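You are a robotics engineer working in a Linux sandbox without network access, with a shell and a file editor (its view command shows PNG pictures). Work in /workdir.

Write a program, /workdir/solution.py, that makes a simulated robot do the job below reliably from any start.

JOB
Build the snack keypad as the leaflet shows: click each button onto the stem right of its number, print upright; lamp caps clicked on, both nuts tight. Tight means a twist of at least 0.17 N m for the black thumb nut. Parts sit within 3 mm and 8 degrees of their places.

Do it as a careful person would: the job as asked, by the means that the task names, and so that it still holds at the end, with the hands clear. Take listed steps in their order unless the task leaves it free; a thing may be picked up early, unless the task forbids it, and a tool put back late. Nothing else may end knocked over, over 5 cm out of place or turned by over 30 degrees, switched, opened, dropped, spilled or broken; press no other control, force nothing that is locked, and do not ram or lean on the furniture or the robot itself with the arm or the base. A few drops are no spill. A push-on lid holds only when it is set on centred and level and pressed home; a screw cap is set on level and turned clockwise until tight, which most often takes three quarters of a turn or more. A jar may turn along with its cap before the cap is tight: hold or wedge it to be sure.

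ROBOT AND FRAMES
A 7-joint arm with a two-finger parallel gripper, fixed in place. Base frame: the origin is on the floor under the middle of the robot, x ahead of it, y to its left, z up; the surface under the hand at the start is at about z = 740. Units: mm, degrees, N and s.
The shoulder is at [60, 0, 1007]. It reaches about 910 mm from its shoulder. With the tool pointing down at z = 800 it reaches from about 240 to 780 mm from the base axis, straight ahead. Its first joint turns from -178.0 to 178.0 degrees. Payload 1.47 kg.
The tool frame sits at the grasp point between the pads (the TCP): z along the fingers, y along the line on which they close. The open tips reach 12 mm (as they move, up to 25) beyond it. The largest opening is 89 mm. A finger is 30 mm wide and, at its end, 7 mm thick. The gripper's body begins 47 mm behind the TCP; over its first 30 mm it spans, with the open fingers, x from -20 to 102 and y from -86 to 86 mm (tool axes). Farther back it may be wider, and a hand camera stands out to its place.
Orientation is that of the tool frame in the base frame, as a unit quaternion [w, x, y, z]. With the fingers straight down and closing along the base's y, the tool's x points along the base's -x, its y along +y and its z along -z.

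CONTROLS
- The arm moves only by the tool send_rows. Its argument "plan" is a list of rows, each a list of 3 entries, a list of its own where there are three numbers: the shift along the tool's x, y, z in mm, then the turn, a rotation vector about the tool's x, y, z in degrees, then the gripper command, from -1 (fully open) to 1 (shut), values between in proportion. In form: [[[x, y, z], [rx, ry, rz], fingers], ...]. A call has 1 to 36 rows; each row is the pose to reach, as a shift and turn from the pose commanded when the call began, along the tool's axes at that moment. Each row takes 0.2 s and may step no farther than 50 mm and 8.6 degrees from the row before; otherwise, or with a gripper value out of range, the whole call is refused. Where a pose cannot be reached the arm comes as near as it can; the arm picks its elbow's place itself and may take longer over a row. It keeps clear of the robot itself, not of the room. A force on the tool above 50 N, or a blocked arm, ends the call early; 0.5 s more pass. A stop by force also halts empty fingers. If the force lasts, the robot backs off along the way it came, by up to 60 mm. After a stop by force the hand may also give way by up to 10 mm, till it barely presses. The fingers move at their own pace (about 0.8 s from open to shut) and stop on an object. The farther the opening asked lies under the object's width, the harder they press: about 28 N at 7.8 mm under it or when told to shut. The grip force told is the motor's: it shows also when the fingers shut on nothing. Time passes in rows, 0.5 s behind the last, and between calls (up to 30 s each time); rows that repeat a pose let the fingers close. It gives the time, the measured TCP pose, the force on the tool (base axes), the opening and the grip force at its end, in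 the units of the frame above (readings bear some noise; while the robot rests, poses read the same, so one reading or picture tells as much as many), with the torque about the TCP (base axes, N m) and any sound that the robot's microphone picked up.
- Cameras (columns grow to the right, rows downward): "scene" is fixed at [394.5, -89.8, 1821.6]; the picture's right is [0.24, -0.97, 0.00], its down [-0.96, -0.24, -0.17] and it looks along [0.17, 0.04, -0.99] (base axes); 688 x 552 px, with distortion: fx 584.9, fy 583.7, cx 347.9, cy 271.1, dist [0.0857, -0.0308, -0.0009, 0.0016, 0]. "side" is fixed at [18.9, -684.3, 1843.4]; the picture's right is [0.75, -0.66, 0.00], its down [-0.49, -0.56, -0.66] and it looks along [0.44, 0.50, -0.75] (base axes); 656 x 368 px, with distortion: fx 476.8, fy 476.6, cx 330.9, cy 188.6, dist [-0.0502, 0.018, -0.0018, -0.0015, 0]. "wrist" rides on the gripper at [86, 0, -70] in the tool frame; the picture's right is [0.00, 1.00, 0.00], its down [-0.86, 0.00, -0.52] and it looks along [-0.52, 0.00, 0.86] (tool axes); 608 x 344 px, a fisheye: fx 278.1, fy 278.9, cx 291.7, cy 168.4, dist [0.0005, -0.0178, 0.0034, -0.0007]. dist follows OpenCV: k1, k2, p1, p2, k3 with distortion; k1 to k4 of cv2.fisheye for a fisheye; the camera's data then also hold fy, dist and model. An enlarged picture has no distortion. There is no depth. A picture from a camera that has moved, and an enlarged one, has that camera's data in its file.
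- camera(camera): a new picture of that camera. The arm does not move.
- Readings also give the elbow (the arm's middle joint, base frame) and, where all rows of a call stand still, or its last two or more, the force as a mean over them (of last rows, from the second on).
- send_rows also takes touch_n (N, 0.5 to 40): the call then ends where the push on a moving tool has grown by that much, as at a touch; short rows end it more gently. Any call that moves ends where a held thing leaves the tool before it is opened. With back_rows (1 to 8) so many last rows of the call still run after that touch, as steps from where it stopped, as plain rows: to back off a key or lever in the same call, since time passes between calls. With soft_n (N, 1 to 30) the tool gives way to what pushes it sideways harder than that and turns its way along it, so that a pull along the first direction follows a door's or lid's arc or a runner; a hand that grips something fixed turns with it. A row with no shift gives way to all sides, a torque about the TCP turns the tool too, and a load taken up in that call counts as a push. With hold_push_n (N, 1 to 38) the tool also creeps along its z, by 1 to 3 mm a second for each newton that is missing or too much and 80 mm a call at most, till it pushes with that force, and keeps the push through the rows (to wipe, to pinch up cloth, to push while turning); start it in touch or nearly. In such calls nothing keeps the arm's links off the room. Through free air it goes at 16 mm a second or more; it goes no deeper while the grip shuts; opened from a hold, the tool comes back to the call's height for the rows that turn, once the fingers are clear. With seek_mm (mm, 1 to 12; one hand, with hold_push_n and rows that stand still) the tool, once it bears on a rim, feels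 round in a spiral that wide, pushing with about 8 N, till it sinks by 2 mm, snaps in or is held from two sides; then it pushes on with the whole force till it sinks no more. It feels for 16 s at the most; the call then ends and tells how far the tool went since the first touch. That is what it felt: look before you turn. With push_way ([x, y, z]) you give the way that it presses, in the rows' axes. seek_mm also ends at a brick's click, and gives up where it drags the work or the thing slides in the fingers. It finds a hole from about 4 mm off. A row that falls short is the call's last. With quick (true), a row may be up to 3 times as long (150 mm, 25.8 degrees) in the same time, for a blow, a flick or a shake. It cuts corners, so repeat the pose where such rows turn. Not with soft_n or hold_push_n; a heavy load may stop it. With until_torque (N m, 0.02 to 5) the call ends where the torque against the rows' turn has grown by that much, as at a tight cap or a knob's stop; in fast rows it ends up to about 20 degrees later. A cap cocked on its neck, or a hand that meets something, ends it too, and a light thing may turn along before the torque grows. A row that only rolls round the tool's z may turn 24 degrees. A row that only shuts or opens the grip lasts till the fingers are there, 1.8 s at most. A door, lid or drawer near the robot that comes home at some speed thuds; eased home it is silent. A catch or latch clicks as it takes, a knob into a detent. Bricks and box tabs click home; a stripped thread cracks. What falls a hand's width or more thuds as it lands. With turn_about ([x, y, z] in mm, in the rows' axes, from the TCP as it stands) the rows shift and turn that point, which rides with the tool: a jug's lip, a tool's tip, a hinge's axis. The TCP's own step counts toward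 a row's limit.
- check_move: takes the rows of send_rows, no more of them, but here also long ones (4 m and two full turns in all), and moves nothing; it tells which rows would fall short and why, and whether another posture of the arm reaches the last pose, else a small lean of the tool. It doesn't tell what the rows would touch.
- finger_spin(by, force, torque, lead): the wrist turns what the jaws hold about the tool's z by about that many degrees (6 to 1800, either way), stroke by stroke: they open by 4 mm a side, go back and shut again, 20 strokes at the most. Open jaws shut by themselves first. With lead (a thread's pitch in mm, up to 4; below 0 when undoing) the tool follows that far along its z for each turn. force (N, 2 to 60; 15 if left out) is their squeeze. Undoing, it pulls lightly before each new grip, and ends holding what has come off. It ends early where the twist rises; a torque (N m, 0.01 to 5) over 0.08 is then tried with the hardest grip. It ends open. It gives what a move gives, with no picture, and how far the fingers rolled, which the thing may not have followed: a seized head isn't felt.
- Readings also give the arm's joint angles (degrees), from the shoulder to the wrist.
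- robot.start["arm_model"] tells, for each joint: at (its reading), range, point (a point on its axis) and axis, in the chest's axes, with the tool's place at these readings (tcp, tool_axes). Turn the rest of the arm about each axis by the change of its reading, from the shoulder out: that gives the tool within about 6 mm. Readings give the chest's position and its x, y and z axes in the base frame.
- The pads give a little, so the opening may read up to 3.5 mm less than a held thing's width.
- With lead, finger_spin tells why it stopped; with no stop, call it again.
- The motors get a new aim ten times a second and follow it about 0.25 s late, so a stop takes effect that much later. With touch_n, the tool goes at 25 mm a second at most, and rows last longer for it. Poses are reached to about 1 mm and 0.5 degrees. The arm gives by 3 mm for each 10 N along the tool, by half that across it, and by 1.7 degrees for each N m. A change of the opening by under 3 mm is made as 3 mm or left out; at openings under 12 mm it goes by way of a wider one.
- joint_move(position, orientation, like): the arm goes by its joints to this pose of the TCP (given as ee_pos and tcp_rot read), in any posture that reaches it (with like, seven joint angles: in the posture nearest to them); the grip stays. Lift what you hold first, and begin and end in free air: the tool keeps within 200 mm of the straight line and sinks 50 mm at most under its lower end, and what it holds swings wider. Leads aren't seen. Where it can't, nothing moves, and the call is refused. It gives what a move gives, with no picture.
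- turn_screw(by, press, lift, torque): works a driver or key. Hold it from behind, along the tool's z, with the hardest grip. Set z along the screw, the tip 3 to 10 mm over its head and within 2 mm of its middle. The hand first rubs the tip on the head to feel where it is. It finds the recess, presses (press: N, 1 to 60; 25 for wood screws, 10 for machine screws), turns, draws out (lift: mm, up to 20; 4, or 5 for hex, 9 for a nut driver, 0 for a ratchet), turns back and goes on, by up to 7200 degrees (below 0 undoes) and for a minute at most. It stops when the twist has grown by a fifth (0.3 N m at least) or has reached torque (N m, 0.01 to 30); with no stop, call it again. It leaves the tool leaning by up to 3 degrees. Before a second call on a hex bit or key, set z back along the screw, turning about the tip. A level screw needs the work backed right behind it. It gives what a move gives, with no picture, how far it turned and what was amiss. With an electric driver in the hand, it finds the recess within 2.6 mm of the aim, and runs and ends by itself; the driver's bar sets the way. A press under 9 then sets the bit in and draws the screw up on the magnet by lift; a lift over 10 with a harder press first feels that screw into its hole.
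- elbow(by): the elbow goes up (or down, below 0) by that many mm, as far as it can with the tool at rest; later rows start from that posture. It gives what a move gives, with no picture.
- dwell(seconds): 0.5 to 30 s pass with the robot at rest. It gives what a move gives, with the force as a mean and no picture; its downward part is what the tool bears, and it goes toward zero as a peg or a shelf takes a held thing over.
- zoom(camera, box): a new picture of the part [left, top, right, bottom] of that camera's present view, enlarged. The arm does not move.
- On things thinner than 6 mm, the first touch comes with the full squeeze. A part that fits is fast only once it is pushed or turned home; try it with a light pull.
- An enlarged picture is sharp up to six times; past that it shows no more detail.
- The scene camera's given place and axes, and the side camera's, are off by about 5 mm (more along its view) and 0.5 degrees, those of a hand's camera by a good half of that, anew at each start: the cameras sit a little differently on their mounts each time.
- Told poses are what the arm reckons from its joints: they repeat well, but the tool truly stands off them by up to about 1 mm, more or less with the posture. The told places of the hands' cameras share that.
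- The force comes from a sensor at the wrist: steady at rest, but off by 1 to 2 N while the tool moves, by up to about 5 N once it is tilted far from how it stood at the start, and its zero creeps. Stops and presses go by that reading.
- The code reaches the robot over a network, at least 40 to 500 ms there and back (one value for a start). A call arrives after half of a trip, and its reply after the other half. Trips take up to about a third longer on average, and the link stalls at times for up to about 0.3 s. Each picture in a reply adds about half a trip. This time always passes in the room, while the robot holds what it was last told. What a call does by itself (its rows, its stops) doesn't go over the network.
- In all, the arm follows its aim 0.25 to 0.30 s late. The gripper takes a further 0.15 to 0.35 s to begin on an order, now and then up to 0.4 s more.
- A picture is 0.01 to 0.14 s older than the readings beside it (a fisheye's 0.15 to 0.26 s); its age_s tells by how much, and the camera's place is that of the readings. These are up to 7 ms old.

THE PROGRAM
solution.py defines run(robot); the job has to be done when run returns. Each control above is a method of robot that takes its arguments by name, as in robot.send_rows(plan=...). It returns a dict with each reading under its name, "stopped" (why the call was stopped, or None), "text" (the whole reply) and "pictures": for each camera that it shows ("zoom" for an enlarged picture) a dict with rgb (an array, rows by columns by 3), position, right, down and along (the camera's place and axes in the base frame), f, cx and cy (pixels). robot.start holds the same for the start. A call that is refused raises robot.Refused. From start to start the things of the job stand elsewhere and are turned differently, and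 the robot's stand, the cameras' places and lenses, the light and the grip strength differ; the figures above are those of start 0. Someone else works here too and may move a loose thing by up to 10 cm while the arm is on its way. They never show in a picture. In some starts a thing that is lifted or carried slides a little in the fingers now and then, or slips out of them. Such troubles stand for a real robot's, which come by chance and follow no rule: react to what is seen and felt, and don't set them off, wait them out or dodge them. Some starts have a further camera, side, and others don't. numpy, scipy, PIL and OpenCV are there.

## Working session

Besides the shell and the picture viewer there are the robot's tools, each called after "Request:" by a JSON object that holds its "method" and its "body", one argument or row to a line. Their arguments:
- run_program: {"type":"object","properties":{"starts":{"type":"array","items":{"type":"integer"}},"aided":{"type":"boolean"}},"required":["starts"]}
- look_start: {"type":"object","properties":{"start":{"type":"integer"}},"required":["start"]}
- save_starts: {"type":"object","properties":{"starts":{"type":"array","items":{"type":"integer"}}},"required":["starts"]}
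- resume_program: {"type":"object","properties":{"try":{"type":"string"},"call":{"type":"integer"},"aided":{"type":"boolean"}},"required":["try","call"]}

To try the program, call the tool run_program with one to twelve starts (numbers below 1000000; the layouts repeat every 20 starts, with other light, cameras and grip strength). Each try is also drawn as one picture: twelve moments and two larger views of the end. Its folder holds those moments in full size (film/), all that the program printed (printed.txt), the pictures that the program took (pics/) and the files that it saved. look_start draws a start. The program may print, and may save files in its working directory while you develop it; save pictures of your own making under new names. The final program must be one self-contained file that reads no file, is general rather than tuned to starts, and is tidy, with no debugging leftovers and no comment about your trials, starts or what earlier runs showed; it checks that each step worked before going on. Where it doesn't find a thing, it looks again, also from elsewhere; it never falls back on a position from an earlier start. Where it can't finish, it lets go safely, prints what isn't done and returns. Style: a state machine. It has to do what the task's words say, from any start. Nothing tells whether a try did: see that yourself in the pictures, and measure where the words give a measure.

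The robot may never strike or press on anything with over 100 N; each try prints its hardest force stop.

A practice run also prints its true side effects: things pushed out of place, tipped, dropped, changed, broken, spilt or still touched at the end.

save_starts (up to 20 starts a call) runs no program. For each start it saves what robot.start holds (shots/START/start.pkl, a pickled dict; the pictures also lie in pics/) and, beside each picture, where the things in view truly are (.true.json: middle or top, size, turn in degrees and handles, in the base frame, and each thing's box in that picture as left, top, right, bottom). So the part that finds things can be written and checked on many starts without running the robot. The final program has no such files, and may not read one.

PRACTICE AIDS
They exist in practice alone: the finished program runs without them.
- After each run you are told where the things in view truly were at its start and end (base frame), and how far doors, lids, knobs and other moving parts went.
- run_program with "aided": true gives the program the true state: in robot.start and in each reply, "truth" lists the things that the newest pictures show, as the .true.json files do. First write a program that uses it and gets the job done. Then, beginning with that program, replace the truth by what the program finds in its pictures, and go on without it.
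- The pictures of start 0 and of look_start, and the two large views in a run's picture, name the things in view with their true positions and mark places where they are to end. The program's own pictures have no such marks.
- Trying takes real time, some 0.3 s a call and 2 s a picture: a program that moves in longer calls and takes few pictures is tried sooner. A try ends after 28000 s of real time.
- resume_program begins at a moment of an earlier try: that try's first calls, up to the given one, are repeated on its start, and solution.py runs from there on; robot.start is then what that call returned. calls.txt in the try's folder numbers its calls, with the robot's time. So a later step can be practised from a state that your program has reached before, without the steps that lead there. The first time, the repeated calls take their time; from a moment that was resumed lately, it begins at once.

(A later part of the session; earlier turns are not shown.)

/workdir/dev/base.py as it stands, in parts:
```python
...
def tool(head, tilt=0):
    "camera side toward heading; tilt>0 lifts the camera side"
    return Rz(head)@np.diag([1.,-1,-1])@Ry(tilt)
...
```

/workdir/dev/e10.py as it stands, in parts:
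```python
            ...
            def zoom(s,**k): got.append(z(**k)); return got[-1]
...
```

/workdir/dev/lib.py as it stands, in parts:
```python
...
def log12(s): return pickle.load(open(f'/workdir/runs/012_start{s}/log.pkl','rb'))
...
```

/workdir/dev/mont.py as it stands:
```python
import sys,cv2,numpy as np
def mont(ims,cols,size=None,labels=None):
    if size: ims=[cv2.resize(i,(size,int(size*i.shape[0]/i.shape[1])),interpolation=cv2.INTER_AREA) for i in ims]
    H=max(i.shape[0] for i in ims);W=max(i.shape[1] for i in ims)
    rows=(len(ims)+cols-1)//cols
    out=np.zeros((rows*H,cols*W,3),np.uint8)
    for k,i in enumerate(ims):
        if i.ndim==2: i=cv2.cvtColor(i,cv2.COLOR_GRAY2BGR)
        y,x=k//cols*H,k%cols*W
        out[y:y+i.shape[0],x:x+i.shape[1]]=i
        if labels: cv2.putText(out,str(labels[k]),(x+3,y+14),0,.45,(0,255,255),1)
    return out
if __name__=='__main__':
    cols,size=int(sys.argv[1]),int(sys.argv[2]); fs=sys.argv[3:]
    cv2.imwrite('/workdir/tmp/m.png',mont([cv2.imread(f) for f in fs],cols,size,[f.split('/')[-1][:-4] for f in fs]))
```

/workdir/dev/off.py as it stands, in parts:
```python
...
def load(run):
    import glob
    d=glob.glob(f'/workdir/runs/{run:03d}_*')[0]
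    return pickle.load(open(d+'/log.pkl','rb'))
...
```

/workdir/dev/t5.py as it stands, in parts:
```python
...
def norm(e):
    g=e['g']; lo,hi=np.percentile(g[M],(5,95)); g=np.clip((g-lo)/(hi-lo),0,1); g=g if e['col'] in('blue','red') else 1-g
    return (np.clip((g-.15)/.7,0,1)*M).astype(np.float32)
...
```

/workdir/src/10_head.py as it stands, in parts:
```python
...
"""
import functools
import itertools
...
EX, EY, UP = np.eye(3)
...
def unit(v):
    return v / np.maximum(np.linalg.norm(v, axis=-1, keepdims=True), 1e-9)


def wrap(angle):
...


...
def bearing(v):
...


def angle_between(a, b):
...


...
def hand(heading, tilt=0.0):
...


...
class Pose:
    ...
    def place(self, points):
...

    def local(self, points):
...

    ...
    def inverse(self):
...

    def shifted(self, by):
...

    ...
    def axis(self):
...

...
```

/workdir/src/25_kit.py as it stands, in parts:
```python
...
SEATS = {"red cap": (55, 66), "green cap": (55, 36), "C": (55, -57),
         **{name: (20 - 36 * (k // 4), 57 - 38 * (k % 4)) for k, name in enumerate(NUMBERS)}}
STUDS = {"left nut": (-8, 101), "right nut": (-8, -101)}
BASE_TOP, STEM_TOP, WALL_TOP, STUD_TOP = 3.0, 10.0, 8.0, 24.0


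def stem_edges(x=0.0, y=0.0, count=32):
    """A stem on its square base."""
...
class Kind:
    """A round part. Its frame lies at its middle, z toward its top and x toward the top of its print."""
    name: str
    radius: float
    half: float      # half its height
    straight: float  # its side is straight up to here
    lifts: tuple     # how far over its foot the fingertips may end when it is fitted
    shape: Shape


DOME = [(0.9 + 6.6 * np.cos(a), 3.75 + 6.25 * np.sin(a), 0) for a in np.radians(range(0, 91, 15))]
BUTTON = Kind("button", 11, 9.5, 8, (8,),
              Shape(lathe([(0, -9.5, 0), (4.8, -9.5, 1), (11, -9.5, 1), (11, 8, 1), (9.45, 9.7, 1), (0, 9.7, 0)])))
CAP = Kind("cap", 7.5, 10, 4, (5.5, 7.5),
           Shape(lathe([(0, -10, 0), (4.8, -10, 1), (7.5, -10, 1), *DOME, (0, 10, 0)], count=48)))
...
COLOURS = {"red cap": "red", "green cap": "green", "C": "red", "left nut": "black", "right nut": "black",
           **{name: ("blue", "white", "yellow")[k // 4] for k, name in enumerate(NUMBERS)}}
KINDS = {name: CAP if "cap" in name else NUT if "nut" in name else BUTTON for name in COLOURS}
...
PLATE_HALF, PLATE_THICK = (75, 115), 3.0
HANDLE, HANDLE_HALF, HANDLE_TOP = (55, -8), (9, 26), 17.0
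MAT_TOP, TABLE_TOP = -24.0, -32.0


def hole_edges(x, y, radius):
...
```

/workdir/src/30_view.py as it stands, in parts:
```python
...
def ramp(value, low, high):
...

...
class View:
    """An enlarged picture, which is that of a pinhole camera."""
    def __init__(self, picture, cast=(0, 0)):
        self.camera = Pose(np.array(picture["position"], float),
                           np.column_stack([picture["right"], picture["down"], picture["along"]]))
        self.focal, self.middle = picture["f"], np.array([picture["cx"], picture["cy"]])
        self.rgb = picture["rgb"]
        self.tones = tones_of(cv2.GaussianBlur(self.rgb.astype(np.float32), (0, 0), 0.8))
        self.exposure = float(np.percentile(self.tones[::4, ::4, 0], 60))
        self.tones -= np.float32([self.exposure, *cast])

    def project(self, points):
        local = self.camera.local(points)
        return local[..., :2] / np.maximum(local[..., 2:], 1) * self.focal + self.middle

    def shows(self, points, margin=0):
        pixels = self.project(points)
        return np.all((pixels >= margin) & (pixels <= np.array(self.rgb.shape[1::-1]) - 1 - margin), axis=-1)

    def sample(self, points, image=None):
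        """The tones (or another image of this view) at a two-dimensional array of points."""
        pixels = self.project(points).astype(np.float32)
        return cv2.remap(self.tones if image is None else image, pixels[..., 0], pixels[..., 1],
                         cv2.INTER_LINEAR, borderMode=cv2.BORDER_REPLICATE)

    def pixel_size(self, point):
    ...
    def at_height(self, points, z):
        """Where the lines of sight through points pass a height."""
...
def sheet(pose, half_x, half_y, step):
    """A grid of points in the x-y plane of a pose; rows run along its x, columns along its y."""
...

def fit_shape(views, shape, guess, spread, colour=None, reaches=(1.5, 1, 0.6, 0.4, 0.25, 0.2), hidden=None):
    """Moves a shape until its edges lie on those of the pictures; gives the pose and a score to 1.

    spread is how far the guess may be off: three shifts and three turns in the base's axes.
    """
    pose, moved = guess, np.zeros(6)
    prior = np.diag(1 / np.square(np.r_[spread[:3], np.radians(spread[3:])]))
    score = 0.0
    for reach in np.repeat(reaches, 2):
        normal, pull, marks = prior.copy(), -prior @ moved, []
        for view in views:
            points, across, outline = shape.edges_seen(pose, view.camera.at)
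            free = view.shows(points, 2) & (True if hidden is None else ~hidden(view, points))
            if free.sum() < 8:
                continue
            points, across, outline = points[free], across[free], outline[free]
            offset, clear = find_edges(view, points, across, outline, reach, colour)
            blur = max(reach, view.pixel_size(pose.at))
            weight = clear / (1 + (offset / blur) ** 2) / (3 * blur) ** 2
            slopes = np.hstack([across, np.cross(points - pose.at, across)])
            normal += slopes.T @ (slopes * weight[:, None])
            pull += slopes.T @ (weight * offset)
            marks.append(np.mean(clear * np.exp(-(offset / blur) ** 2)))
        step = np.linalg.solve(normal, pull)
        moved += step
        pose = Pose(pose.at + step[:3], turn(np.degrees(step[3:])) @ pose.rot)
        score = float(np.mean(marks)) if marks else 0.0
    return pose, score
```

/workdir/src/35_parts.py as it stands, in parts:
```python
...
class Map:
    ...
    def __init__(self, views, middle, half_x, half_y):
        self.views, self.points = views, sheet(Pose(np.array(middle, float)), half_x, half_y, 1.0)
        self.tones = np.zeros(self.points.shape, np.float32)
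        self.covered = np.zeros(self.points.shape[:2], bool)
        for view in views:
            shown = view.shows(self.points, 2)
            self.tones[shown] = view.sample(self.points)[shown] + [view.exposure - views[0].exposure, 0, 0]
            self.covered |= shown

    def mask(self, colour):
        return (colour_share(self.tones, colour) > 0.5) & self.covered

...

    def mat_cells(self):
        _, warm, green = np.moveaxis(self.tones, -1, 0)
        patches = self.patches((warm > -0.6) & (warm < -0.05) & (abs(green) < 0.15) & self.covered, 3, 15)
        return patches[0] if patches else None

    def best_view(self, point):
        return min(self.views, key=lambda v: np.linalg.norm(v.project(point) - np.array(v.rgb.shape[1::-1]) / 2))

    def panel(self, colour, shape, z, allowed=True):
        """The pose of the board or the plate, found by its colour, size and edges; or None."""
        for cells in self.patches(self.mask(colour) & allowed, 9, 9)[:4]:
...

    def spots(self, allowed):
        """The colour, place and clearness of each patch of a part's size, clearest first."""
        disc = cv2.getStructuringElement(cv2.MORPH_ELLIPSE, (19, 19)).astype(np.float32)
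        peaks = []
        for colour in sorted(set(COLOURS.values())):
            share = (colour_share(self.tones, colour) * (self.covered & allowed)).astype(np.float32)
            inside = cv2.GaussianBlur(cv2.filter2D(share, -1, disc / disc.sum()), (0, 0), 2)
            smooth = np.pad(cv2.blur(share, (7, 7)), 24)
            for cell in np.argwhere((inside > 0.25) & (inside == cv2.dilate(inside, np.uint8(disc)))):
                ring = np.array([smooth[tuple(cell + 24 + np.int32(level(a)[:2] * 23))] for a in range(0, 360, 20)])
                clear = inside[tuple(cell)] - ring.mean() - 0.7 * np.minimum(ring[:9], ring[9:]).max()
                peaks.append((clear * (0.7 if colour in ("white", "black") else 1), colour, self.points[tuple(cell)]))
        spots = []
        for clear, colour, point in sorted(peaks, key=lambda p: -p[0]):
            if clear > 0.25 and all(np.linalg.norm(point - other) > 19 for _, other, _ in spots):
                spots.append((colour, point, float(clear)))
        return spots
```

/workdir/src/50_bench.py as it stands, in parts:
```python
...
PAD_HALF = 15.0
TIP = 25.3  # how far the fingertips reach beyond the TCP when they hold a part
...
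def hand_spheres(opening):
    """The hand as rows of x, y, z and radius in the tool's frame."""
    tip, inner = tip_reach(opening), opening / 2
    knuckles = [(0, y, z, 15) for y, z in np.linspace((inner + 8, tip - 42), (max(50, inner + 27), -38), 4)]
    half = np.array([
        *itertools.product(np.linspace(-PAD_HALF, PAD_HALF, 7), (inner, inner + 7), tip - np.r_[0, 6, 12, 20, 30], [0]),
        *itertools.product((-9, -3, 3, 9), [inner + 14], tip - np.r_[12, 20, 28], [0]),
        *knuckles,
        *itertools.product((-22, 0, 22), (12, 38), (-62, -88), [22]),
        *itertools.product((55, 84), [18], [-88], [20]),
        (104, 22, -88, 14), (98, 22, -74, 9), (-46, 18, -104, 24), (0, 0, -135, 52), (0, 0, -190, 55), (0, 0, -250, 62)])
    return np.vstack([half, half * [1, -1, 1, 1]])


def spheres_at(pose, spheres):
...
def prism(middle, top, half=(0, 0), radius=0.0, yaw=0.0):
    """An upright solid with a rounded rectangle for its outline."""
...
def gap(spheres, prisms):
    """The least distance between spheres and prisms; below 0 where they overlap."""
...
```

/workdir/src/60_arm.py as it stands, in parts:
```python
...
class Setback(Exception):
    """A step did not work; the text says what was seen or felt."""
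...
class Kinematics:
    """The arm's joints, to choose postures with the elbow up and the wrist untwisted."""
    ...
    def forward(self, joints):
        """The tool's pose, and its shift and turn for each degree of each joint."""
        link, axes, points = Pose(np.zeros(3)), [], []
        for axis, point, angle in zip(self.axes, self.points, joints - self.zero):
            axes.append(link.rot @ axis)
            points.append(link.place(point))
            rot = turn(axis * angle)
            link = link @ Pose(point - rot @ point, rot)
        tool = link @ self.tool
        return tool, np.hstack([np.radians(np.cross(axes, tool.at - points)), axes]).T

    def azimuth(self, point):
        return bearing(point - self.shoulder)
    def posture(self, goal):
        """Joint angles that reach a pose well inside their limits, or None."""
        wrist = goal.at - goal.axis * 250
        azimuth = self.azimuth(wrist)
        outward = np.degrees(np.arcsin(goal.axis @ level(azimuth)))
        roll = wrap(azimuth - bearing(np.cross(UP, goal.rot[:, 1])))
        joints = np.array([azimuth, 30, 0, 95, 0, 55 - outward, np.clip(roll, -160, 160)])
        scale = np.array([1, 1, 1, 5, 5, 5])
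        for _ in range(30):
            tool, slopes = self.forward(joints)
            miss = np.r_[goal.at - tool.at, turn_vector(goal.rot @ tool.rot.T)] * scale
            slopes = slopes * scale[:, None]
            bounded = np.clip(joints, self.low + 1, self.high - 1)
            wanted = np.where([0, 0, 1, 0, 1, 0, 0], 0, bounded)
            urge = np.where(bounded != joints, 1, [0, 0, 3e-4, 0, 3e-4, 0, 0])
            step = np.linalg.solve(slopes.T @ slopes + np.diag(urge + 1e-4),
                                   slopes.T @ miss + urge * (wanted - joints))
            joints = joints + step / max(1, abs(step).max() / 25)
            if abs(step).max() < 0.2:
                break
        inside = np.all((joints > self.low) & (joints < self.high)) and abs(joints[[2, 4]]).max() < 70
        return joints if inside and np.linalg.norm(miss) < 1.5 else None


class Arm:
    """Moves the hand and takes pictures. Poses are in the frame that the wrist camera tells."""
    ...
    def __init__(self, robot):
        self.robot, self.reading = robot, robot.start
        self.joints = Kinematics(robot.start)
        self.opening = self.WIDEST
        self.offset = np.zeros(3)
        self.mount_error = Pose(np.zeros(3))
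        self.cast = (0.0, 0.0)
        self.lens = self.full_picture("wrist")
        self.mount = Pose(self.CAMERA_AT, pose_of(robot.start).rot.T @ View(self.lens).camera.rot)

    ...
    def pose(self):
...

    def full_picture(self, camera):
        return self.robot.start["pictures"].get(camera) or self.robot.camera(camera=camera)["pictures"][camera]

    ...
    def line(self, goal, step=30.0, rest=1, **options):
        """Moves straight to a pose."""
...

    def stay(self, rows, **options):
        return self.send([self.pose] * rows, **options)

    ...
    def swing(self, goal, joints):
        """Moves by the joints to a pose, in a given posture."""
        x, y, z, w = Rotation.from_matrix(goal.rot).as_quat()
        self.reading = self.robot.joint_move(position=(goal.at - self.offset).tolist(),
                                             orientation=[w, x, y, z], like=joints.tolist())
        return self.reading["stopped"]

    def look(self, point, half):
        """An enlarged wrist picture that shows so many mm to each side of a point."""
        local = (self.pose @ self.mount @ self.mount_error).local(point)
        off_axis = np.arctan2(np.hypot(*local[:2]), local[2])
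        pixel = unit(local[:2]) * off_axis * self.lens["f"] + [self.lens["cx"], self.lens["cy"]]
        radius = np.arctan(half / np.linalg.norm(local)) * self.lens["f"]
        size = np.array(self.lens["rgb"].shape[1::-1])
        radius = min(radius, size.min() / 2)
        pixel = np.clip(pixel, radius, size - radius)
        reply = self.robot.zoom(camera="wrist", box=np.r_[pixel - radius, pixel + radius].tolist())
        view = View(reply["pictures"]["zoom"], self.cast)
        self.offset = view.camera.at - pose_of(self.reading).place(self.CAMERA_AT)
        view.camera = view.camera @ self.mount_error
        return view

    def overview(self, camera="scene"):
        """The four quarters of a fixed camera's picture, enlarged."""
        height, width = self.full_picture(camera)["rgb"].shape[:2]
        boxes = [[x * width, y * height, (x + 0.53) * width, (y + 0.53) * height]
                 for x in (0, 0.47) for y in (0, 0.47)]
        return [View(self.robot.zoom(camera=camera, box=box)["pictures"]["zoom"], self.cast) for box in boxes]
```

View /workdir/tmp/m.png

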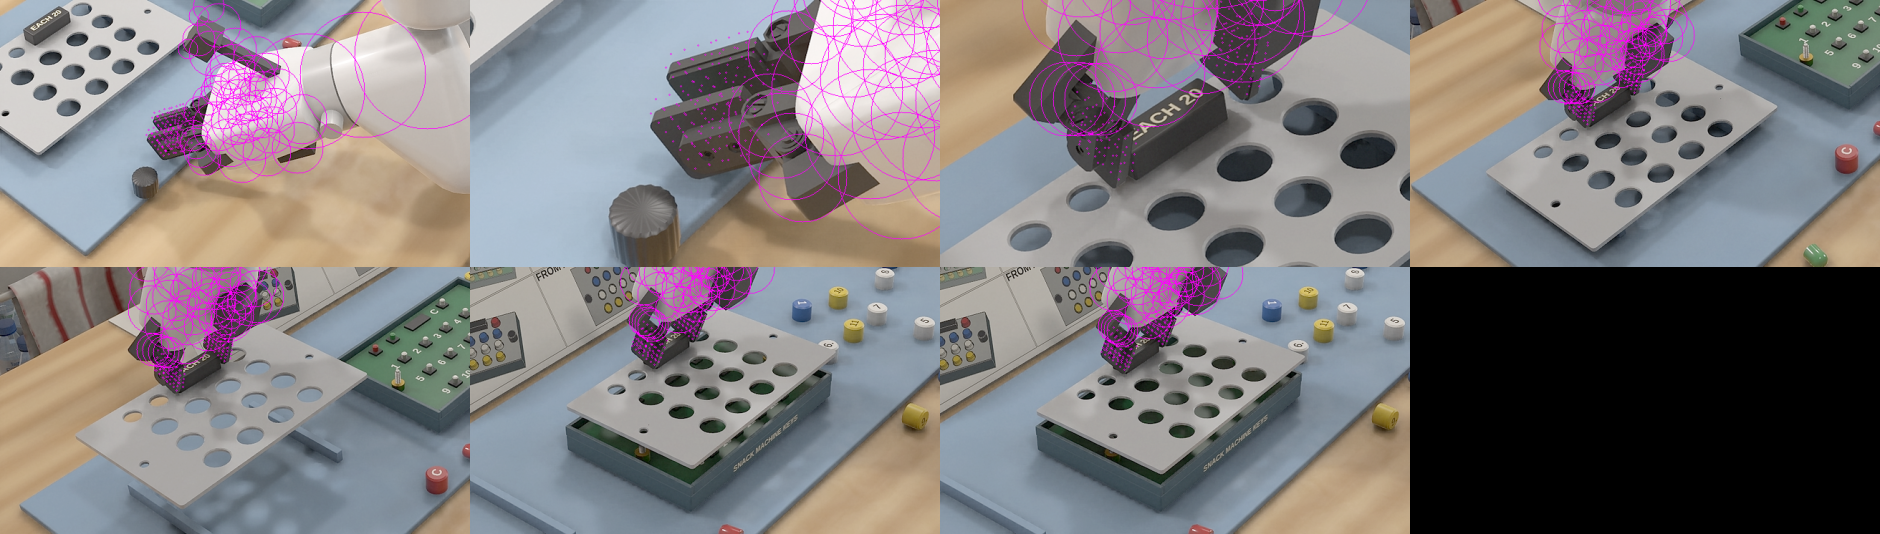

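```bash
cd /workdir; python3 - <<'E'
import re
p='src/50_bench.py'; s=open(p).read()
s=s.replace("(max(50, inner + 27), -38)","(max(54, inner + 33), -38)")
s+='''

class Space:
    """The floors and things round the hand, and the leaflet that leans back behind the mat."""

    def __init__(self, floors, things, leaflet_foot):
        self.floors, self.things, self.leaflet_foot = np.array(floors), np.array(things), leaflet_foot

    def room(self, spheres):
        """How far spheres stay from all things; below 0 if they come within a mm of a floor."""
        leaflet = self.leaflet_foot.local(spheres[:, :3]) @ -level_up(-20) - spheres[:, 3]
        return min(gap(spheres, self.things), leaflet.min(), 20 * (gap(spheres, self.floors) - 1))

    def hand_room(self, pose, *openings):
        return min(self.room(spheres_at(pose, hand_spheres(round(opening)))) for opening in openings)


@dataclass(eq=False)
class Part:
    """A loose part. Its kind and a button's label are known once it was seen from close by."""
    colour: str
    pose: Pose
    kind: Kind = None
    label: str = None

    def outline(self):
        if self.kind is None:
            return prism(self.pose.at, self.pose.at[2] + 14, radius=16)
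        steep, radius = abs(self.pose.axis[2]), self.kind.radius
        half = self.kind.half * np.hypot(*self.pose.axis[:2]), radius * (1 - steep)
        return prism(self.pose.at, self.pose.at[2] + self.kind.height(self.pose.axis), half, radius * steep,
                     bearing(self.pose.axis))

    def could_be(self, name):
        return self.colour == COLOURS[name] and self.kind in (None, KINDS[name]) and self.label in (None, name)


class Bench:
    """What is known of the places of all things."""

    def __init__(self, board, mat, mat_half):
        self.board, self.mat, self.mat_half = board, mat, mat_half
        self.plate = None
        self.parts, self.fitted, self.clutter, self.false_spots = [], [], [], []

    def height(self, over_board):
        return self.board.at[2] + over_board

    def seat(self, name):
        """The pose of a part once it is fitted."""
        if name == "plate":
            return self.board @ Pose(UP * PLATE_TOP)
        foot = (*STUDS[name], PLATE_TOP) if name in STUDS else (*SEATS[name], SEATED_FOOT)
        return self.board @ Pose(foot + UP * KINDS[name].half)

    def floors(self):
        panels = [prism(p.at, p.at[2], PLATE_HALF, yaw=p.yaw) for p in (self.board, self.plate) if p]
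        return [prism(self.mat.at, self.height(TABLE_TOP), radius=1e4),
                prism(self.mat.at, self.height(MAT_TOP), self.mat_half, 1.0, self.mat.yaw), *panels]

    def floors_near(self, point, within=0.0):
        """The heights of the floors under a point or that close beside it, lowest first."""
        return sorted(floor[2] for floor in self.floors() if gap(np.array([[*point[:2], 0, 0]]), [floor]) < within)

    def space(self, without=None, seat=None):
        """What is in the hand's way, but for the part that it handles and the seat that it is for."""
        def on_board(x, y, top, half=(0, 0), radius=0.0):
            return prism(self.board.place((x, y, 0)), self.height(top), half, radius, self.board.yaw)

        things = [part.outline() for part in self.parts if part is not without] + self.clutter
        for side in (-1, 1):
            things += [on_board(side * 73, 0, WALL_TOP, (2, 115)), on_board(0, side * 113, WALL_TOP, (75, 2))]
        for name, (x, y) in {**SEATS, **STUDS}.items():
            if name in self.fitted:
                things.append(Part(COLOURS[name], self.seat(name), KINDS[name]).outline())
            elif name != seat:
                things.append(on_board(x, y, STUD_TOP if name in STUDS else STEM_TOP, radius=6))
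        if self.plate and seat != "plate":
            handle = self.plate.place((*HANDLE, HANDLE_TOP))
            things.append(prism(handle, handle[2], HANDLE_HALF, yaw=self.plate.yaw))
        return Space(self.floors(), things, self.mat @ Pose(EX * (self.mat_half[0] + 10)))

    def free_spots(self, part):
        """Level places well away from all other things, nearest to the part and the board first."""
        space = self.space(without=part)
        grid = sheet(self.mat @ Pose(EX * -70), self.mat_half[0] + 20, self.mat_half[1] - 60, 20).reshape(-1, 3)
        spots = [np.array([*point[:2], self.floors_near(point)[-1]]) for point in grid
                 if self.floors_near(point, 45) == self.floors_near(point, -45)
                 and gap(np.array([[*point[:2], 0, 0]]), space.things) > 55]
        return sorted((spot for spot in spots if spot[2] < self.height(MAT_TOP + 1)),
                      key=lambda spot: np.linalg.norm(spot - part.pose.at) + np.linalg.norm(spot - self.board.at))

    def over_panel(self, chart):
        """Which cells of a map show the board or the plate."""
        over = np.zeros(chart.covered.shape, bool)
        for panel in filter(None, (self.board, self.plate)):
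            for z in (panel.at[2] + WALL_TOP, self.height(MAT_TOP)):
                over |= np.all(abs(panel.local(chart.views[0].at_height(chart.points, z))[..., :2])
                               < np.add(PLATE_HALF, 2), axis=-1)
        return over

    def on_table(self, points):
        x, y, _ = np.moveaxis(self.mat.local(points), -1, 0)
        return (x < self.mat_half[0] + 5) & (x > -self.mat_half[0] - 235) & (abs(y + 25) < self.mat_half[1] + 85)

    def note(self, chart, lost_colour=None):
        """Brings the loose parts up to date with a map; the panels are searched only for a lost colour."""
        def middle(point):
            return chart.views[0].at_height(point, self.floors_near(point)[-1] + 10)

        def beside(point, others, distance):
            return any(np.linalg.norm((point - other)[:2]) < distance for other in others)

        table = self.on_table(chart.points)
        spots = chart.spots(table & ~self.over_panel(chart), set(COLOURS.values()))
        if lost_colour:
            spots += chart.spots(table & self.over_panel(chart), [lost_colour])
        taken = [self.seat(name).at for name in self.fitted] + self.false_spots
        spots = [(colour, middle(point)) for colour, point in spots if not beside(middle(point), taken, 12)
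                 and gap(np.array([[*point[:2], 0, 0]]), [c for c in self.clutter if c[2] > self.height(0)]) > 0]
        for part in list(self.parts):
            same = [s for s in spots if s[0] == part.colour and beside(s[1], [part.pose.at], 9 if part.kind else 16)]
            spots = [s for s in spots if not any(s is other for other in same)]
            if same and part.kind is None:
                part.pose = Pose(same[0][1])
            elif not same and chart.shows_around(part.pose.at) and part.pose.at[2] < self.height(0):
                self.parts.remove(part)
        known = [part.pose.at for part in self.parts]
        self.parts += [Part(colour, Pose(point)) for colour, point in spots if not beside(point, known, 17)]
'''
s=s.replace("@ -level_up(-20) -","@ unit(np.array([-1, 0, 0.36])) -")
open(p,'w').write(s)

p='src/25_kit.py'; s=open(p).read()
s=s.replace("BASE_TOP, STEM_TOP, WALL_TOP, STUD_TOP = 3.0, 10.0, 8.0, 24.0\n","BASE_TOP, STEM_TOP, WALL_TOP, STUD_TOP = 3.0, 10.0, 8.0, 24.0\nSEATED_FOOT, PLATE_TOP = 2.7, 10.5\nSTEPS = [*SEATS, \"plate\", *STUDS]\n")
s=s.replace('''    shape: Shape

''','''    shape: Shape

    def height(self, axis):
        """How far it reaches over and under its middle when its axis points some way."""
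        return self.half * abs(axis[2]) + self.radius * np.hypot(*axis[:2])

''',1)
open(p,'w').write(s)

p='src/35_parts.py'; s=open(p).read()
s=s.replace('''            shown = view.shows(self.points, 2)
''','''            shown = view.shows(self.points, 2) & (view.sample(self.points, view.hidden) == 0)
''')
s=s.replace('''    def mask(self, colour):''','''    def shows_around(self, point):
        cell = np.round(self.views[0].at_height(point, self.points[0, 0, 2]) - self.points[0, 0])[:2].astype(int)
        return bool(np.all(cell >= 14) and self.covered[cell[0] - 14:, cell[1] - 14:][:29, :29].sum() == 29 * 29)

    def mask(self, colour):''')
s=s.replace('''    def spots(self, allowed):
        """The colour, place and clearness of each patch of a part's size, clearest first."""''','''    def spots(self, allowed, colours):
        """The colour and place of each patch of a part's size, clearest first."""''')
s=s.replace("for colour in sorted(set(COLOURS.values())):\n            share","for colour in sorted(colours):\n            share")
s=s.replace('''            if clear > 0.25 and all(np.linalg.norm(point - other) > 19 for _, other, _ in spots):
                spots.append((colour, point, float(clear)))''','''            if clear > 0.36 and all(np.linalg.norm(point - other) > 19 for _, other in spots):
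                spots.append((colour, point))''')
open(p,'w').write(s)

p='src/30_view.py'; s=open(p).read()
s=s.replace('''        self.tones -= np.float32([self.exposure, *cast])
''','''        self.tones -= np.float32([self.exposure, *cast])
        self.hidden = np.zeros(self.rgb.shape[:2], np.uint8)

    def hide(self, spheres):
        """Marks what the robot's own body covers."""
        for *middle, radius in spheres:
            if self.camera.local(middle)[2] > radius + 30:
                size = (radius + 4) / self.pixel_size(middle)
                cv2.circle(self.hidden, np.round(self.project(middle)).astype(int), int(size), 1, -1)

    def seen_from(self, frame):
        """The same view with its camera placed in another frame."""
        view = copy.copy(self)
        view.camera = frame.inverse() @ self.camera
        return view
''')
s=s.replace(", reaches=(1.5, 1, 0.6, 0.4, 0.25, 0.2), hidden=None):",", reaches=(1.5, 1, 0.6, 0.4, 0.25, 0.2)):")
s=s.replace("view.shows(points, 2) & (True if hidden is None else ~hidden(view, points))","view.shows(points, 2)")
open(p,'w').write(s)
p='src/10_head.py'; s=open(p).read()
s=s.replace("import functools","import copy\nimport functools")
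open(p,'w').write(s)

p='src/60_arm.py'; s=open(p).read()
s=s.replace('''        """The tool's pose, and its shift and turn for each degree of each joint."""''','''        """The tool's pose, its shift and turn for each degree of each joint, and the joints' places."""''')
s=s.replace('''axes]).T

    def azimuth''','''axes]).T, points

    def links(self, joints):
        """The arm from the shoulder to the wrist as spheres."""
        points = self.forward(joints)[2]
        middles = np.vstack([np.linspace(points[1], points[3], 6), np.linspace(points[3], points[5], 7)])
        return np.column_stack([middles, np.linspace(85, 60, len(middles))])

    def azimuth''')
s=s.replace("tool, slopes = self.forward(joints)","tool, slopes, _ = self.forward(joints)")
open(p,'w').write(s)
E
python3 - <<'E'
import sys; sys.path.insert(0,'/workdir/dev')
from lib import *
st=pickle.load(open('/workdir/shots/0/start.pkl','rb'))
K=Kinematics(st); print(K.points, K.tool.at); print(np.array(st['arm_model']['range']).T)
for s in range(20):
    st=pickle.load(open(f'/workdir/shots/{s}/start.pkl','rb')); print(s,st['ee_pos'],np.round(st['pictures']['scene']['position']),list(st['pictures']))
E
cat runs/009_start7/printed.txt | head -30; cat runs/011_start7/printed.txt
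```

```text
[[  60.    -0.1 1006.9]
 [  60.    -0.1 1006.9]
 [  69.1    6.1 1299.7]
 [ 109.6   39.5 1297.7]
 [ 376.8  260.3 1241.5]
 [ 376.8  260.3 1241.5]
 [ 435.4  308.7 1144.6]] [435.5 308.8 994.8]
[[-175. -116. -175.   -3. -175.  -95. -175.]
 [ 175.  118.  175.  181.  175.  178.  175.]]
0 [435.5, 308.9, 995.1] [ 394.  -90. 1822.] ['scene', 'wrist', 'side']
1 [300.5, 297.1, 995.5] [ 443.  201. 1812.] ['scene', 'wrist', 'side']
2 [391.5, 5.5, 1082.9] [ 374.  178. 1807.] ['scene', 'wrist', 'side']
3 [398.4, -318.1, 1050.9] [ 356.   23. 1813.] ['scene', 'wrist', 'side']
4 [461.3, 29.9, 1000.2] [ 328.  -74. 1802.] ['scene', 'wrist', 'side']
5 [334.2, -372.4, 1052.7] [ 144.  -74. 1826.] ['scene', 'wrist', 'side']
6 [467.9, 257.2, 994.3] [ 175.  307. 2115.] ['scene', 'wrist', 'side']
7 [433.5, -311.9, 1040.6] [ 205.  114. 1837.] ['scene', 'wrist', 'side']
8 [373.4, 118.0, 1078.4] [ 342.  311. 1818.] ['scene', 'wrist', 'side']
9 [359.1, -327.8, 1022.1] [ 258.  131. 1808.] ['scene', 'wrist', 'side']
10 [374.7, 272.1, 1089.8] [ 371.   18. 1851.] ['scene', 'wrist', 'side']
11 [450.7, -185.4, 1045.1] [ 404.  118. 1838.] ['scene', 'wrist', 'side']
12 [450.1, 110.1, 996.8] [ 304.  106. 1779.] ['scene', 'wrist', 'side']
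13 [438.1, -179.4, 1039.1] [ 380.   83. 1817.] ['scene', 'wrist', 'side']
14 [448.1, 114.8, 1012.2] [ 144.  -32. 2111.] ['scene', 'wrist', 'side']
15 [369.2, 137.1, 1100.0] [ 130. -178. 2094.] ['scene', 'wrist', 'side']
16 [463.5, -74.7, 1037.1] [ 330.  -40. 1791.] ['scene', 'wrist', 'side']
17 [384.9, -73.6, 1053.7] [  24.   16. 2124.] ['scene', 'wrist', 'side']
18 [447.4, 117.9, 994.3] [ 445.  126. 2206.] ['scene', 'wrist', 'side']
19 [466.6, 82.5, 1047.3] [ 275.  293. 2139.] ['scene', 'wrist', 'side']
== 7 [1.5, 0] seek pick err [0. 0. 0.] pos err [-0.3  0.1]
touch [594.6, -88.0, 813.2] F [0.1, -0.1, -0.1] w 22.1 stopped in row 5: the force on the tool changed by as much as was aske 
seek [594.0, -87.8, 808.6] F [-0.8, -0.6, 3.1] w 22.1 stopped in row 3: it sank and bears again, or is held from two sides;  {'the tool went since the first touch': [-1.0, 0.1, -4.8]}
push [594.2, -88.0, 807.8] F [-7.5, 0.7, 15.7] w 22.1  
== 6 [-1.5, 0] seek pick err [0.3 0.  0.3] pos err [-0.6  0.3]
touch [593.2, -49.9, 812.6] F [1.0, -0.2, 0.5] w 22.1 stopped in row 6: the force on the tool changed by as much as was aske 
seek [593.5, -50.1, 807.8] F [1.0, 0.1, 0.1] w 22.1 stopped in row 3: it sank and bears again, or is held from two sides;  {'the tool went since the first touch': [0.5, 0.0, -0.7], 'heard': 'snap'}
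push [593.7, -50.0, 807.4] F [-8.5, 0.6, 16.8] w 22.1  
== 5 [0, 1.5] seek pick err [-0.2  0.4  0.2] pos err [-0.6  0.6]
touch [593.0, -10.7, 813.2] F [0.1, -0.7, 0.0] w 22.1 stopped in row 5: the force on the tool changed by as much as was aske 
seek [592.7, -12.1, 807.4] F [0.3, -0.6, 0.4] w 22.1 stopped in row 3: it sank and bears again, or is held from two sides;  {'the tool went since the first touch': [-1.2, -1.3, -5.7], 'heard': 'snap'}
push [592.8, -12.1, 807.2] F [-7.8, -0.3, 15.6] w 22.1  
== 8 [1, -1] seek pick err [-0.3  0.2  0.5] pos err [0.3 0.1]
touch [594.6, -126.8, 813.6] F [-0.2, 0.1, 0.0] w 22.1 stopped in row 5: the force on the tool changed by as much as was aske 
seek [593.1, -126.0, 806.8] F [0.3, -0.2, 0.9] w 22.1 stopped in row 3: it sank and bears again, or is held from two sides;  {'the tool went since the first touch': [-1.9, 1.0, -7.2], 'heard': 'snap'}
push [593.5, -126.0, 806.4] F [-7.8, 1.3, 15.1] w 22.1  
== 11 [1.5, 0] soft pick err [ 0.4 -0.1 -0.1] pos err [0.3 0. ]
soft [557.5, -88.0, 809.6] F [3.4, -1.5, -1.7] w 22.1  
push [557.6, -88.2, 807.4] F [-4.6, -0.1, 16.6] w 22.1  {'heard': 'snap'}
== 10 [1.5, 0] softhold pick err [ 0.6 -0.2  1.6] pos err [-0.6  0.5]
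touch [558.9, -49.5, 814.4] F [-0.1, -0.4, 0.1] w 22.1 stopped in row 5: the force on the tool changed by as much as was aske 
softhold [558.1, -49.7, 810.3] F [-1.8, -0.3, 4.3] w 22.1  
[ 0.  -0.1  0. ]
push [557.7, -50.0, 809.1] F [-8.3, 0.3, 17.0] w 22.1  {'heard': 'snap'}
== 12 [-1, 1] softhold pick err [ 0.8 -0.1  0.6] pos err [-0.2  0. ]
touch [557.0, -125.7, 809.5] F [1.1, -0.9, -0.5] w 22.1 stopped in row 7: the force on the tool changed by as much as was aske 
softhold [557.2, -125.5, 809.2] F [0.4, -1.7, 3.3] w 22.1  
[-0.5  0.5  0. ]
push [557.3, -126.0, 808.2] F [-6.4, -0.1, 16.6] w 22.1  {'heard': 'snap'}
== 1 [-1, 1] soft pick err [-0.3 -0.4  0.3] pos err [-1.  -0.2]
grip [482.2, 288.5, 777.2] F [0.3, -0.5, 0.3] w 23.5  
above [601.9, 31.7, 829.8] F [0.1, -0.5, 0.0] w 23.5  
touch [602.6, 31.7, 822.9] F [0.6, 0.3, 0.7] w 23.5 stopped in row 6: the force on the tool changed by as much as was aske 
softhold [603.0, 32.0, 818.6] F [-0.2, -0.4, 3.4] w 23.5  
spin [600.6, 31.9, 815.8] F [0.0, -0.6, 0.0] w 35.5  {'fingers rolled': 720.0, 'strokes': 5}
113.7 [36.1, 30.1, -36.3, 109.3, 23.7, 48.7, 168.0] [0.09, 0.01, 0.0]
spin [601.7, 32.0, 812.7] F [-0.1, -0.7, 0.1] w 35.5  {'fingers rolled': 720.0, 'strokes': 5}
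163.1 [36.4, 30.7, -36.6, 109.4, 24.7, 48.1, 168.0] [0.11, -0.01, 0.0]
spin [601.1, 32.0, 810.2] F [0.0, -0.3, -0.1] w 35.5  {'fingers rolled': 720.0, 'strokes': 5}
212.9 [36.7, 30.6, -36.8, 110.2, 25.0, 47.0, 167.9] [0.06, -0.01, 0.0]
spin [601.0, 32.0, 810.7] F [0.3, -0.2, 0.3] w 35.5 the twist at the wrist rose to the torque asked for {'fingers rolled': 9.0, 'strokes': 2}
233.8 [8.8, 25.1, -5.9, 111.2, 3.7, 43.5, 13.1] [0.03, 0.04, 0.01]
grip [735.0, -285.2, 778.6] F [0.1, -0.3, 0.3] w 23.5  
set [513.7, -146.9, 804.8] F [-0.3, -0.4, 0.9] w 23.5 stopped in row 2: the force on the tool changed by as much as was aske {'stops so far': '1, the hardest at 50 N'}
grip [520.0, -149.4, 777.3] F [0.0, -0.1, 0.6] w 24.0  {'stops so far': '1, the hardest at 50 N'}
above [601.2, -169.1, 829.6] F [0.3, -0.4, 0.0] w 24.0  {'stops so far': '1, the hardest at 50 N'}
touch [602.5, -169.4, 823.7] F [1.1, -0.5, 0.6] w 24.0 stopped in row 6: the force on the tool changed by as much as was aske {'stops so far': '1, the hardest at 50 N'}
softhold [603.3, -169.7, 820.4] F [3.2, -1.6, 0.7] w 24.0  {'stops so far': '1, the hardest at 50 N'}
spin [601.9, -170.2, 816.4] F [0.0, -0.4, 0.3] w 36.0  {'stops so far': '1, the hardest at 50 N', 'fingers rolled': 1110.0, 'strokes': 7}
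334.1 [18.7, 37.0, -42.4, 102.5, 31.1, 52.6, 173.2] [0.07, 0.0, 0.0]
spin [601.6, -169.8, 813.5] F [0.0, -0.8, 0.2] w 36.0  {'stops so far': '1, the hardest at 50 N', 'fingers rolled': 890.0, 'strokes': 6}
396.4 [17.3, 36.4, -40.2, 102.7, 28.7, 51.6, 164.9] [0.13, 0.01, 0.0]
spin [602.0, -170.2, 812.5] F [-0.1, -0.4, -0.1] w 36.7 the twist at the wrist rose to the torque asked for {'stops so far': '1, the hardest at 50 N', 'fingers rolled': 362.0, 'strokes': 5}
442.1 [-8.6, 29.8, -9.8, 103.6, 5.9, 47.3, 15.1] [0.07, 0.0, 0.0]
```

```bash
cd /workdir; cat > dev/t9.py <<'E'
import sys; sys.path.insert(0,'dev')
from lib import *
for s in (1,25,31,52,19):
    L=log12(s); T=L[0]['truth']; pl=np.array([t for t in T if 'plate' in t['name']][0]['centre']); B=pl+[-45,-285,0]
    print(s)
    out=[]
    for l in L[7:]:
        if l['cam']!='wrist': continue
        v=View(l['pic'])
        G=sheet(Pose(np.array([B[0]+20,B[1],748.])),150,430,5); G=G[(abs(G[...,0]-B[0])>100)|(abs(G[...,1]-B[1])>140)]; G=G[v.shows(G,5)]
        W=sheet(Pose(np.array([B[0]-250,B[1],740.])),90,430,5).reshape(-1,3); W=W[v.shows(W,5)]
        f=lambda G:np.median(v.sample(G[None])[0],0)+[v.exposure,0,0] if len(G)>30 else None
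        out.append(f"{l['tag'][:10]}:{f(G)} {f(W)}")
    print('\n'.join(out[:60:4]))
E
python3 dev/t9.py
```

```text
1
board:[ 4.78 -0.3   0.02] [4.76 0.64 0.08]
look numbe:[ 4.75 -0.31  0.02] [4.77 0.65 0.08]
hover numb:[ 4.64 -0.34  0.02] None
look numbe:[ 4.86 -0.31  0.02] [4.81 0.65 0.08]
look numbe:[ 4.73 -0.3   0.02] None
look numbe:[ 4.71 -0.31  0.02] None
look numbe:[ 4.7  -0.3   0.02] [4.72 0.69 0.08]
hover red :[ 4.66 -0.31  0.02] None
look nut:[ 4.82 -0.3   0.02] [4.77 0.64 0.08]
25
board:[ 4.73 -0.28 -0.01] [4.65 0.65 0.05]
look numbe:[ 4.69 -0.3  -0.01] None
hover numb:None [4.68 0.66 0.05]
look numbe:[ 4.61 -0.3  -0.01] None
look numbe:[ 4.69 -0.3  -0.01] None
look numbe:None [4.71 0.68 0.05]
look cance:[ 4.59 -0.3  -0.01] [4.62 0.64 0.05]
plate:[ 4.74 -0.23 -0.01] [3.63 0.4  0.01]
31
board:[ 4.74 -0.32  0.02] [4.71 0.63 0.07]
look numbe:[ 4.7  -0.32  0.01] [4.75 0.64 0.08]
look numbe:[ 4.7  -0.32  0.01] None
look numbe:[ 4.73 -0.32  0.01] None
look numbe:[ 4.66 -0.32  0.01] [4.79 0.62 0.08]
look numbe:[ 4.73 -0.31  0.01] None
look nut:[ 4.79 -0.33  0.02] None
look green:[ 4.69 -0.32  0.02] [4.6  0.66 0.08]
look cance:None [4.83 0.64 0.07]
52
board:[ 4.64 -0.19  0.01] [4.54 0.77 0.07]
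look numbe:[ 4.72 -0.19  0.01] None
look numbe:[ 4.65 -0.19  0.01] [4.77 0.75 0.08]
hover numb:[ 4.6  -0.18  0.01] None
look numbe:[ 4.62 -0.18  0.01] [4.56 0.79 0.07]
hover numb:None [4.58 0.77 0.06]
look numbe:[ 4.63 -0.18  0.01] [4.58 0.8  0.07]
hover canc:[ 4.55 -0.18  0.01] None
look nut:[ 4.73 -0.19  0.01] [4.65 0.77 0.07]
19
board:[ 4.6  -0.28  0.02] [4.56 0.68 0.07]
look numbe:[ 4.71 -0.3   0.02] None
look numbe:[ 4.59 -0.29  0.02] None
look numbe:[ 4.63 -0.28  0.02] None
look numbe:[ 4.63 -0.28  0.02] None
hover numb:[ 4.65 -0.29  0.02] None
hover nut:[ 4.57 -0.29  0.02] None
hover canc:[ 4.52 -0.26  0.01] None
look nut:[ 4.77 -0.29  0.02] [4.73 0.67 0.07]
```

```bash
cd /workdir; python3 - <<'E'
p='src/50_bench.py'; s=open(p).read()
a=s.index("    def room(self, spheres):"); b=s.index("@dataclass(eq=False)\nclass Part")
s=s[:a]+'''    def room(self, spheres, over_floor=1.0):
        """How far spheres stay from all things; below 0 if they come too near a floor."""
        if gap(spheres, self.floors) < over_floor:
            return -1.0
        leaflet = self.leaflet_foot.local(spheres[:, :3]) @ unit(np.array([-1, 0, 0.36])) - spheres[:, 3]
        return min(gap(spheres, self.things), leaflet.min())

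    def hand_room(self, pose, *openings):
        return min(self.room(spheres_at(pose, hand_spheres(round(opening)))) for opening in openings)


'''+s[b:]
open(p,'w').write(s)

p='src/35_parts.py'; s=open(p).read()
a=s.index("    def mat_cells(self):"); b=s.index("    def best_view")
s=s[:a]+'''    def mat_cells(self):
        _, warm, green = np.moveaxis(self.tones, -1, 0)
        patches = self.patches((warm > -0.6) & (warm < -0.02) & (abs(green) < 0.15) & self.covered, 3, 15)
        return patches[0] if patches and len(patches[0][0]) > 3000 else None

    def cast(self, cells):
        """The camera's colour cast, judged by cells of the mat."""
        return np.median(self.tones[cells], axis=0)[1:] - MAT_TONES

'''+s[b:]
open(p,'w').write(s)
p='src/25_kit.py'; s=open(p).read()
s=s.replace("MAT_TOP, TABLE_TOP = -24.0, -32.0\n","MAT_TOP, TABLE_TOP = -24.0, -32.0\nMAT_TONES = (-0.3, 0.02)\n")
open(p,'w').write(s)

p='src/60_arm.py'; s=open(p).read()
s=s.replace('''        self.cast = (0.0, 0.0)
''','''        self.casts = {"wrist": np.zeros(2), "scene": np.zeros(2)}
        self.load = np.zeros((0, 4))
''')
s=s.replace('''    def full_picture(self''','''    def body(self):
        """The hand and what it holds as spheres in the tool's frame."""
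        return np.vstack([hand_spheres(round(self.width)), self.load])

    def full_picture(self''')
s=s.replace('''View(reply["pictures"]["zoom"], self.cast)''','''View(reply["pictures"]["zoom"], self.casts["wrist"])''')
s=s.replace('''        view.camera = view.camera @ self.mount_error
''','''        view.camera = view.camera @ self.mount_error
        view.hide(spheres_at(self.pose, self.body()))
''')
a=s.index("    def overview(")
s=s[:a]+'''    def overview(self):
        """The four quarters of the scene camera's picture, enlarged."""
        height, width = self.full_picture("scene")["rgb"].shape[:2]
        views = []
        for x, y in itertools.product((0, 0.47), repeat=2):
            reply = self.robot.zoom(camera="scene", box=[x * width, y * height, (x + 0.53) * width, (y + 0.53) * height])
            views.append(View(reply["pictures"]["zoom"], self.casts["scene"]))
            views[-1].hide(np.vstack([spheres_at(self.pose, self.body()), self.joints.links(self.angles)]))
        return views
'''
open(p,'w').write(s)
E
cat > src/65_plan.py <<'E'


# ---------------------------------------------------------------- planning

HOVER = 45.0
PICK_SLACK, RELEASE_SLACK = 9.0, 5.0
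LEAST_ROOM = 1.3


def hand_over(middle, heading, tilt, along, low):
    """The pose with the lowest finger corner at a height and a point so far along the pads' width."""
    rot = hand(heading, tilt)
    corner = rot @ [-PAD_HALF * np.sign(tilt), 0, TIP]
    depth = (middle[2] - along * rot[2, 0] + corner[2] - low) / rot[2, 2]
    return Pose(middle - rot @ [along, 0, depth], rot)


def bite(kind, held):
    """How many mm of a held part's straight side lie well between the pads."""
    x, _, z = held.place(np.outer(np.arange(-kind.half, kind.straight), UP)).T
    return float(np.sum(ramp(np.minimum(PAD_HALF - abs(x), TIP - z), 1, 4)))


def grip_width(kind, held):
    return 2 * (kind.half if abs(held.axis[1]) > 0.7 else kind.radius)


def setting_tilt(kind, held):
    """The tilt at which a held part is best set down, whether it then stands, and the merit of that."""
    tilts = np.arange(-24, 63, 2)
    ups = np.column_stack([np.sin(np.radians(tilts)), 0 * tilts, -np.cos(np.radians(tilts))])
    steep = np.clip(ups @ held.axis, -1, 1)
    lean = np.degrees(np.arccos(steep))
    corners = ups @ (np.array([[-PAD_HALF, 0, TIP], [PAD_HALF, 0, TIP]]) - held.at).T
    clear = kind.half * abs(steep) + kind.radius * np.sqrt(1 - steep ** 2) + corners.min(axis=1) > 1.15
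    merit = np.select([~clear, lean < 22, abs(lean - 90) < 25], [-np.inf, 20 - lean / 7, -abs(lean - 90) / 7], -np.inf)
    best = np.argmax(merit - abs(tilts) / 50)
    return tilts[best], lean[best] < 22, merit[best]


@dataclass
class Move:
    """Where the hand takes a part and where it lets go of it: on its seat, or on a free spot."""
    pick: Pose
    release: Pose
    fits: bool


class Planner:
    def __init__(self, arm, bench):
        self.arm, self.joints, self.bench = arm, arm.joints, bench

    def reaches(self, pose, space, rises=(0, HOVER)):
        for rise in rises:
            joints = self.joints.posture(pose.shifted(UP * rise))
            if joints is None or space.room(self.joints.links(joints), 10) < 10:
                return False
        return True

    def twist(self, pose):
        """How far the wrist is turned from its middle."""
        return abs(wrap(pose.yaw - self.joints.azimuth(pose.at)))

    def fitting(self, part, name):
        """The best move that takes a standing part straight to its seat, or None."""
        if part.pose.lean > 1:
            return None
        kind, width = part.kind, 2 * part.kind.radius

        def rated(poses, space, opening):
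            rooms = [space.hand_room(pose, width, opening) for pose in poses]
            return [(min(room, 4) - self.twist(pose) / 150 if room > LEAST_ROOM and self.reaches(pose, space)
                     else -np.inf, pose) for room, pose in zip(rooms, poses)]

        moves = []
        for lift in kind.lifts:
            holds = [hand_over(np.zeros(3), heading, 0, 0, lift - kind.half) for heading in range(0, 360, 6)]
            picks = rated([part.pose @ hold for hold in holds], self.bench.space(part), width + PICK_SLACK)
            releases = rated([self.bench.seat(name) @ hold for hold in holds], self.bench.space(part, name),
                             width + RELEASE_SLACK)
            pairs = zip(picks, releases) if kind is BUTTON else itertools.product(picks, releases)
            moves += [(a + b - lift, Move(pick, release, True)) for (a, pick), (b, release) in pairs]
        merit, move = max(moves, key=lambda m: m[0])
        return move if merit > -np.inf else None

    def grasps(self, part):
        """Hand poses that would close on a part, by its sides or, where it lies, by its ends."""
        middle, steep = part.pose.at, abs(part.pose.axis[2])
        bottom = middle[2] - part.kind.height(part.pose.axis)
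        if steep > 0.97:
            ways = range(0, 360, 15), (0, -8, 14, 24, 34, 44), (0, -5, -10), bottom + np.r_[4, 8]
        else:
            headings = bearing(part.pose.axis) + np.arange(0, 360, 180 if steep > 0.15 else 90)
            ways = (headings, (-26, -14, -8, 0, 14, 26, 34, 44), (-11, -10, -5, 0, 5, 10),
                    bottom + np.r_[1.3, 3, 5, 7, 9.5, 12])
        return [hand_over(middle, *way) for way in itertools.product(*ways)]

    def restaging(self, part):
        """The best move that brings a part to a free spot, standing if that can be done; or None."""
        space, kind, options = self.bench.space(part), part.kind, []
        for pick in self.grasps(part):
            held = pick.inverse() @ part.pose
            hold, width = bite(kind, held), grip_width(kind, held)
            _, stands, merit = setting_tilt(kind, held)
            if hold > 3.5 and merit > -np.inf and (stands or part.pose.lean > 1):
                room = space.hand_room(pick, width, width + PICK_SLACK)
                if room > LEAST_ROOM:
                    options.append((merit + min(room, 4) + min(hold, 9) / 2 - pick.inverse().shifted(0).lean / -40
                                    - self.twist(pick) / 150, pick, held))
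        for _, pick, held in sorted(options, key=lambda o: -o[0]):
            release = self.reaches(pick, space) and self.setting_down(part, held)
            if release:
                return Move(pick, release, False)
        return None

    def setting_down(self, part, held):
        """The pose at which the hand can leave a held part on a free spot, or None."""
        space, width = self.bench.space(part), grip_width(part.kind, held)
        tilt, stands, _ = setting_tilt(part.kind, held)
        for spot in self.bench.free_spots(part)[:60]:
            azimuth = self.joints.azimuth(spot)
            if not self.reaches(hand_over(spot, azimuth, 0, 0, spot[2]), space):
                continue
            for side in (70, -70, 100, -100, 35, -35) if tilt > 45 else (0, 45, -45, 90, -90, 135, -135):
                rot = hand(azimuth + side, tilt)
                axis = rot @ held.axis
                release = Pose(spot + UP * part.kind.height(axis) - rot @ held.at, rot)
                if ((stands or abs(wrap(bearing(axis) - azimuth)) < 110)
                        and space.hand_room(release, width, width + PICK_SLACK) > 12 and self.reaches(release, space)):
                    return release
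        return None

    def viewpoint(self, target, sight, distance):
        """A pose from which the wrist camera sees a target, as nearly along a line of sight as can be."""
        space, options = self.bench.space(), []
        for heading, tilt in itertools.product(range(0, 360, 15), range(-20, 61, 10)):
            rot = hand(heading, tilt)
            x, y, z = sight @ rot
            pitch, yaw = np.clip(np.arctan2(-x, z), 0.2, 0.42), np.clip(np.arcsin(y), -0.35, 0.35)
            ray = rot @ [-np.sin(pitch) * np.cos(yaw), np.sin(yaw), np.cos(pitch) * np.cos(yaw)]
            pose = Pose(target - ray * distance - rot @ Arm.CAMERA_AT, rot)
            options.append((angle_between(ray, sight) + 12 * abs(yaw) + abs(tilt - 15) / 10 + self.twist(pose) / 25
                            + abs(wrap(heading - self.arm.pose.yaw)) / 30, pose))
        for _, pose in sorted(options, key=lambda o: o[0]):
            if space.room(spheres_at(pose, self.arm.body()), 25) > 20 and self.reaches(pose, space, [0]):
                return pose
        raise Setback("the wrist camera cannot be brought over the place")

    def raised(self, pose, rise):
        """A pose higher up and, for a great rise, drawn in toward the robot."""
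        out = (pose.at - self.joints.shoulder) * [1, 1, 0]
        inward = np.clip(rise - 60, 0, max(0, np.linalg.norm(out) - 380))
        return pose.shifted(UP * rise - unit(out) * inward)

    def swing_is_clear(self, start, end):
        space, body = self.bench.space(), self.arm.body()
        return all(space.room(np.vstack([spheres_at(self.joints.forward(joints)[0], body),
                                         self.joints.links(joints)]), 30) > 18
                   for joints in np.linspace(start, end, 16))

    def travel(self, goal):
        """Takes the hand up, across and down to a pose, clear of everything."""
        for leave, rises in ((0, (0, 30)), (30, (0, 30, 60)), (40, (30, 60, 120)), (120, (60, 120, 200))):
            if leave:
                self.arm.move(self.raised(self.arm.pose, leave))
            for rise in rises:
                over = self.raised(goal, rise)
                joints = self.joints.posture(over)
                if joints is not None and self.swing_is_clear(self.arm.angles, joints):
                    self.arm.swing(over, joints)
                    if rise:
                        self.arm.move(goal, rest=3)
                    return
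        raise Setback("there is no clear way for the hand")
E
sed -i 's| - pick.inverse().shifted(0).lean / -40| + pick.lean / 40|' src/65_plan.py
python3 - <<'E'
p='/workdir/src/60_arm.py'; s=open(p).read()
s=s.replace('''    def stay(self, rows''','''    def move(self, goal, **options):
        """Moves straight to a pose through free air."""
        if self.line(goal, **options):
            raise Setback(f"a move was stopped: {self.reading['stopped']}")

    def stay(self, rows''')
s=s.replace('''like=joints.tolist())
        return self.reading["stopped"]
''','''like=joints.tolist())
        if self.reading["stopped"]:
            raise Setback(f"a move was stopped: {self.reading['stopped']}")
''')
open(p,'w').write(s)
E
```

```text
(no output)
```

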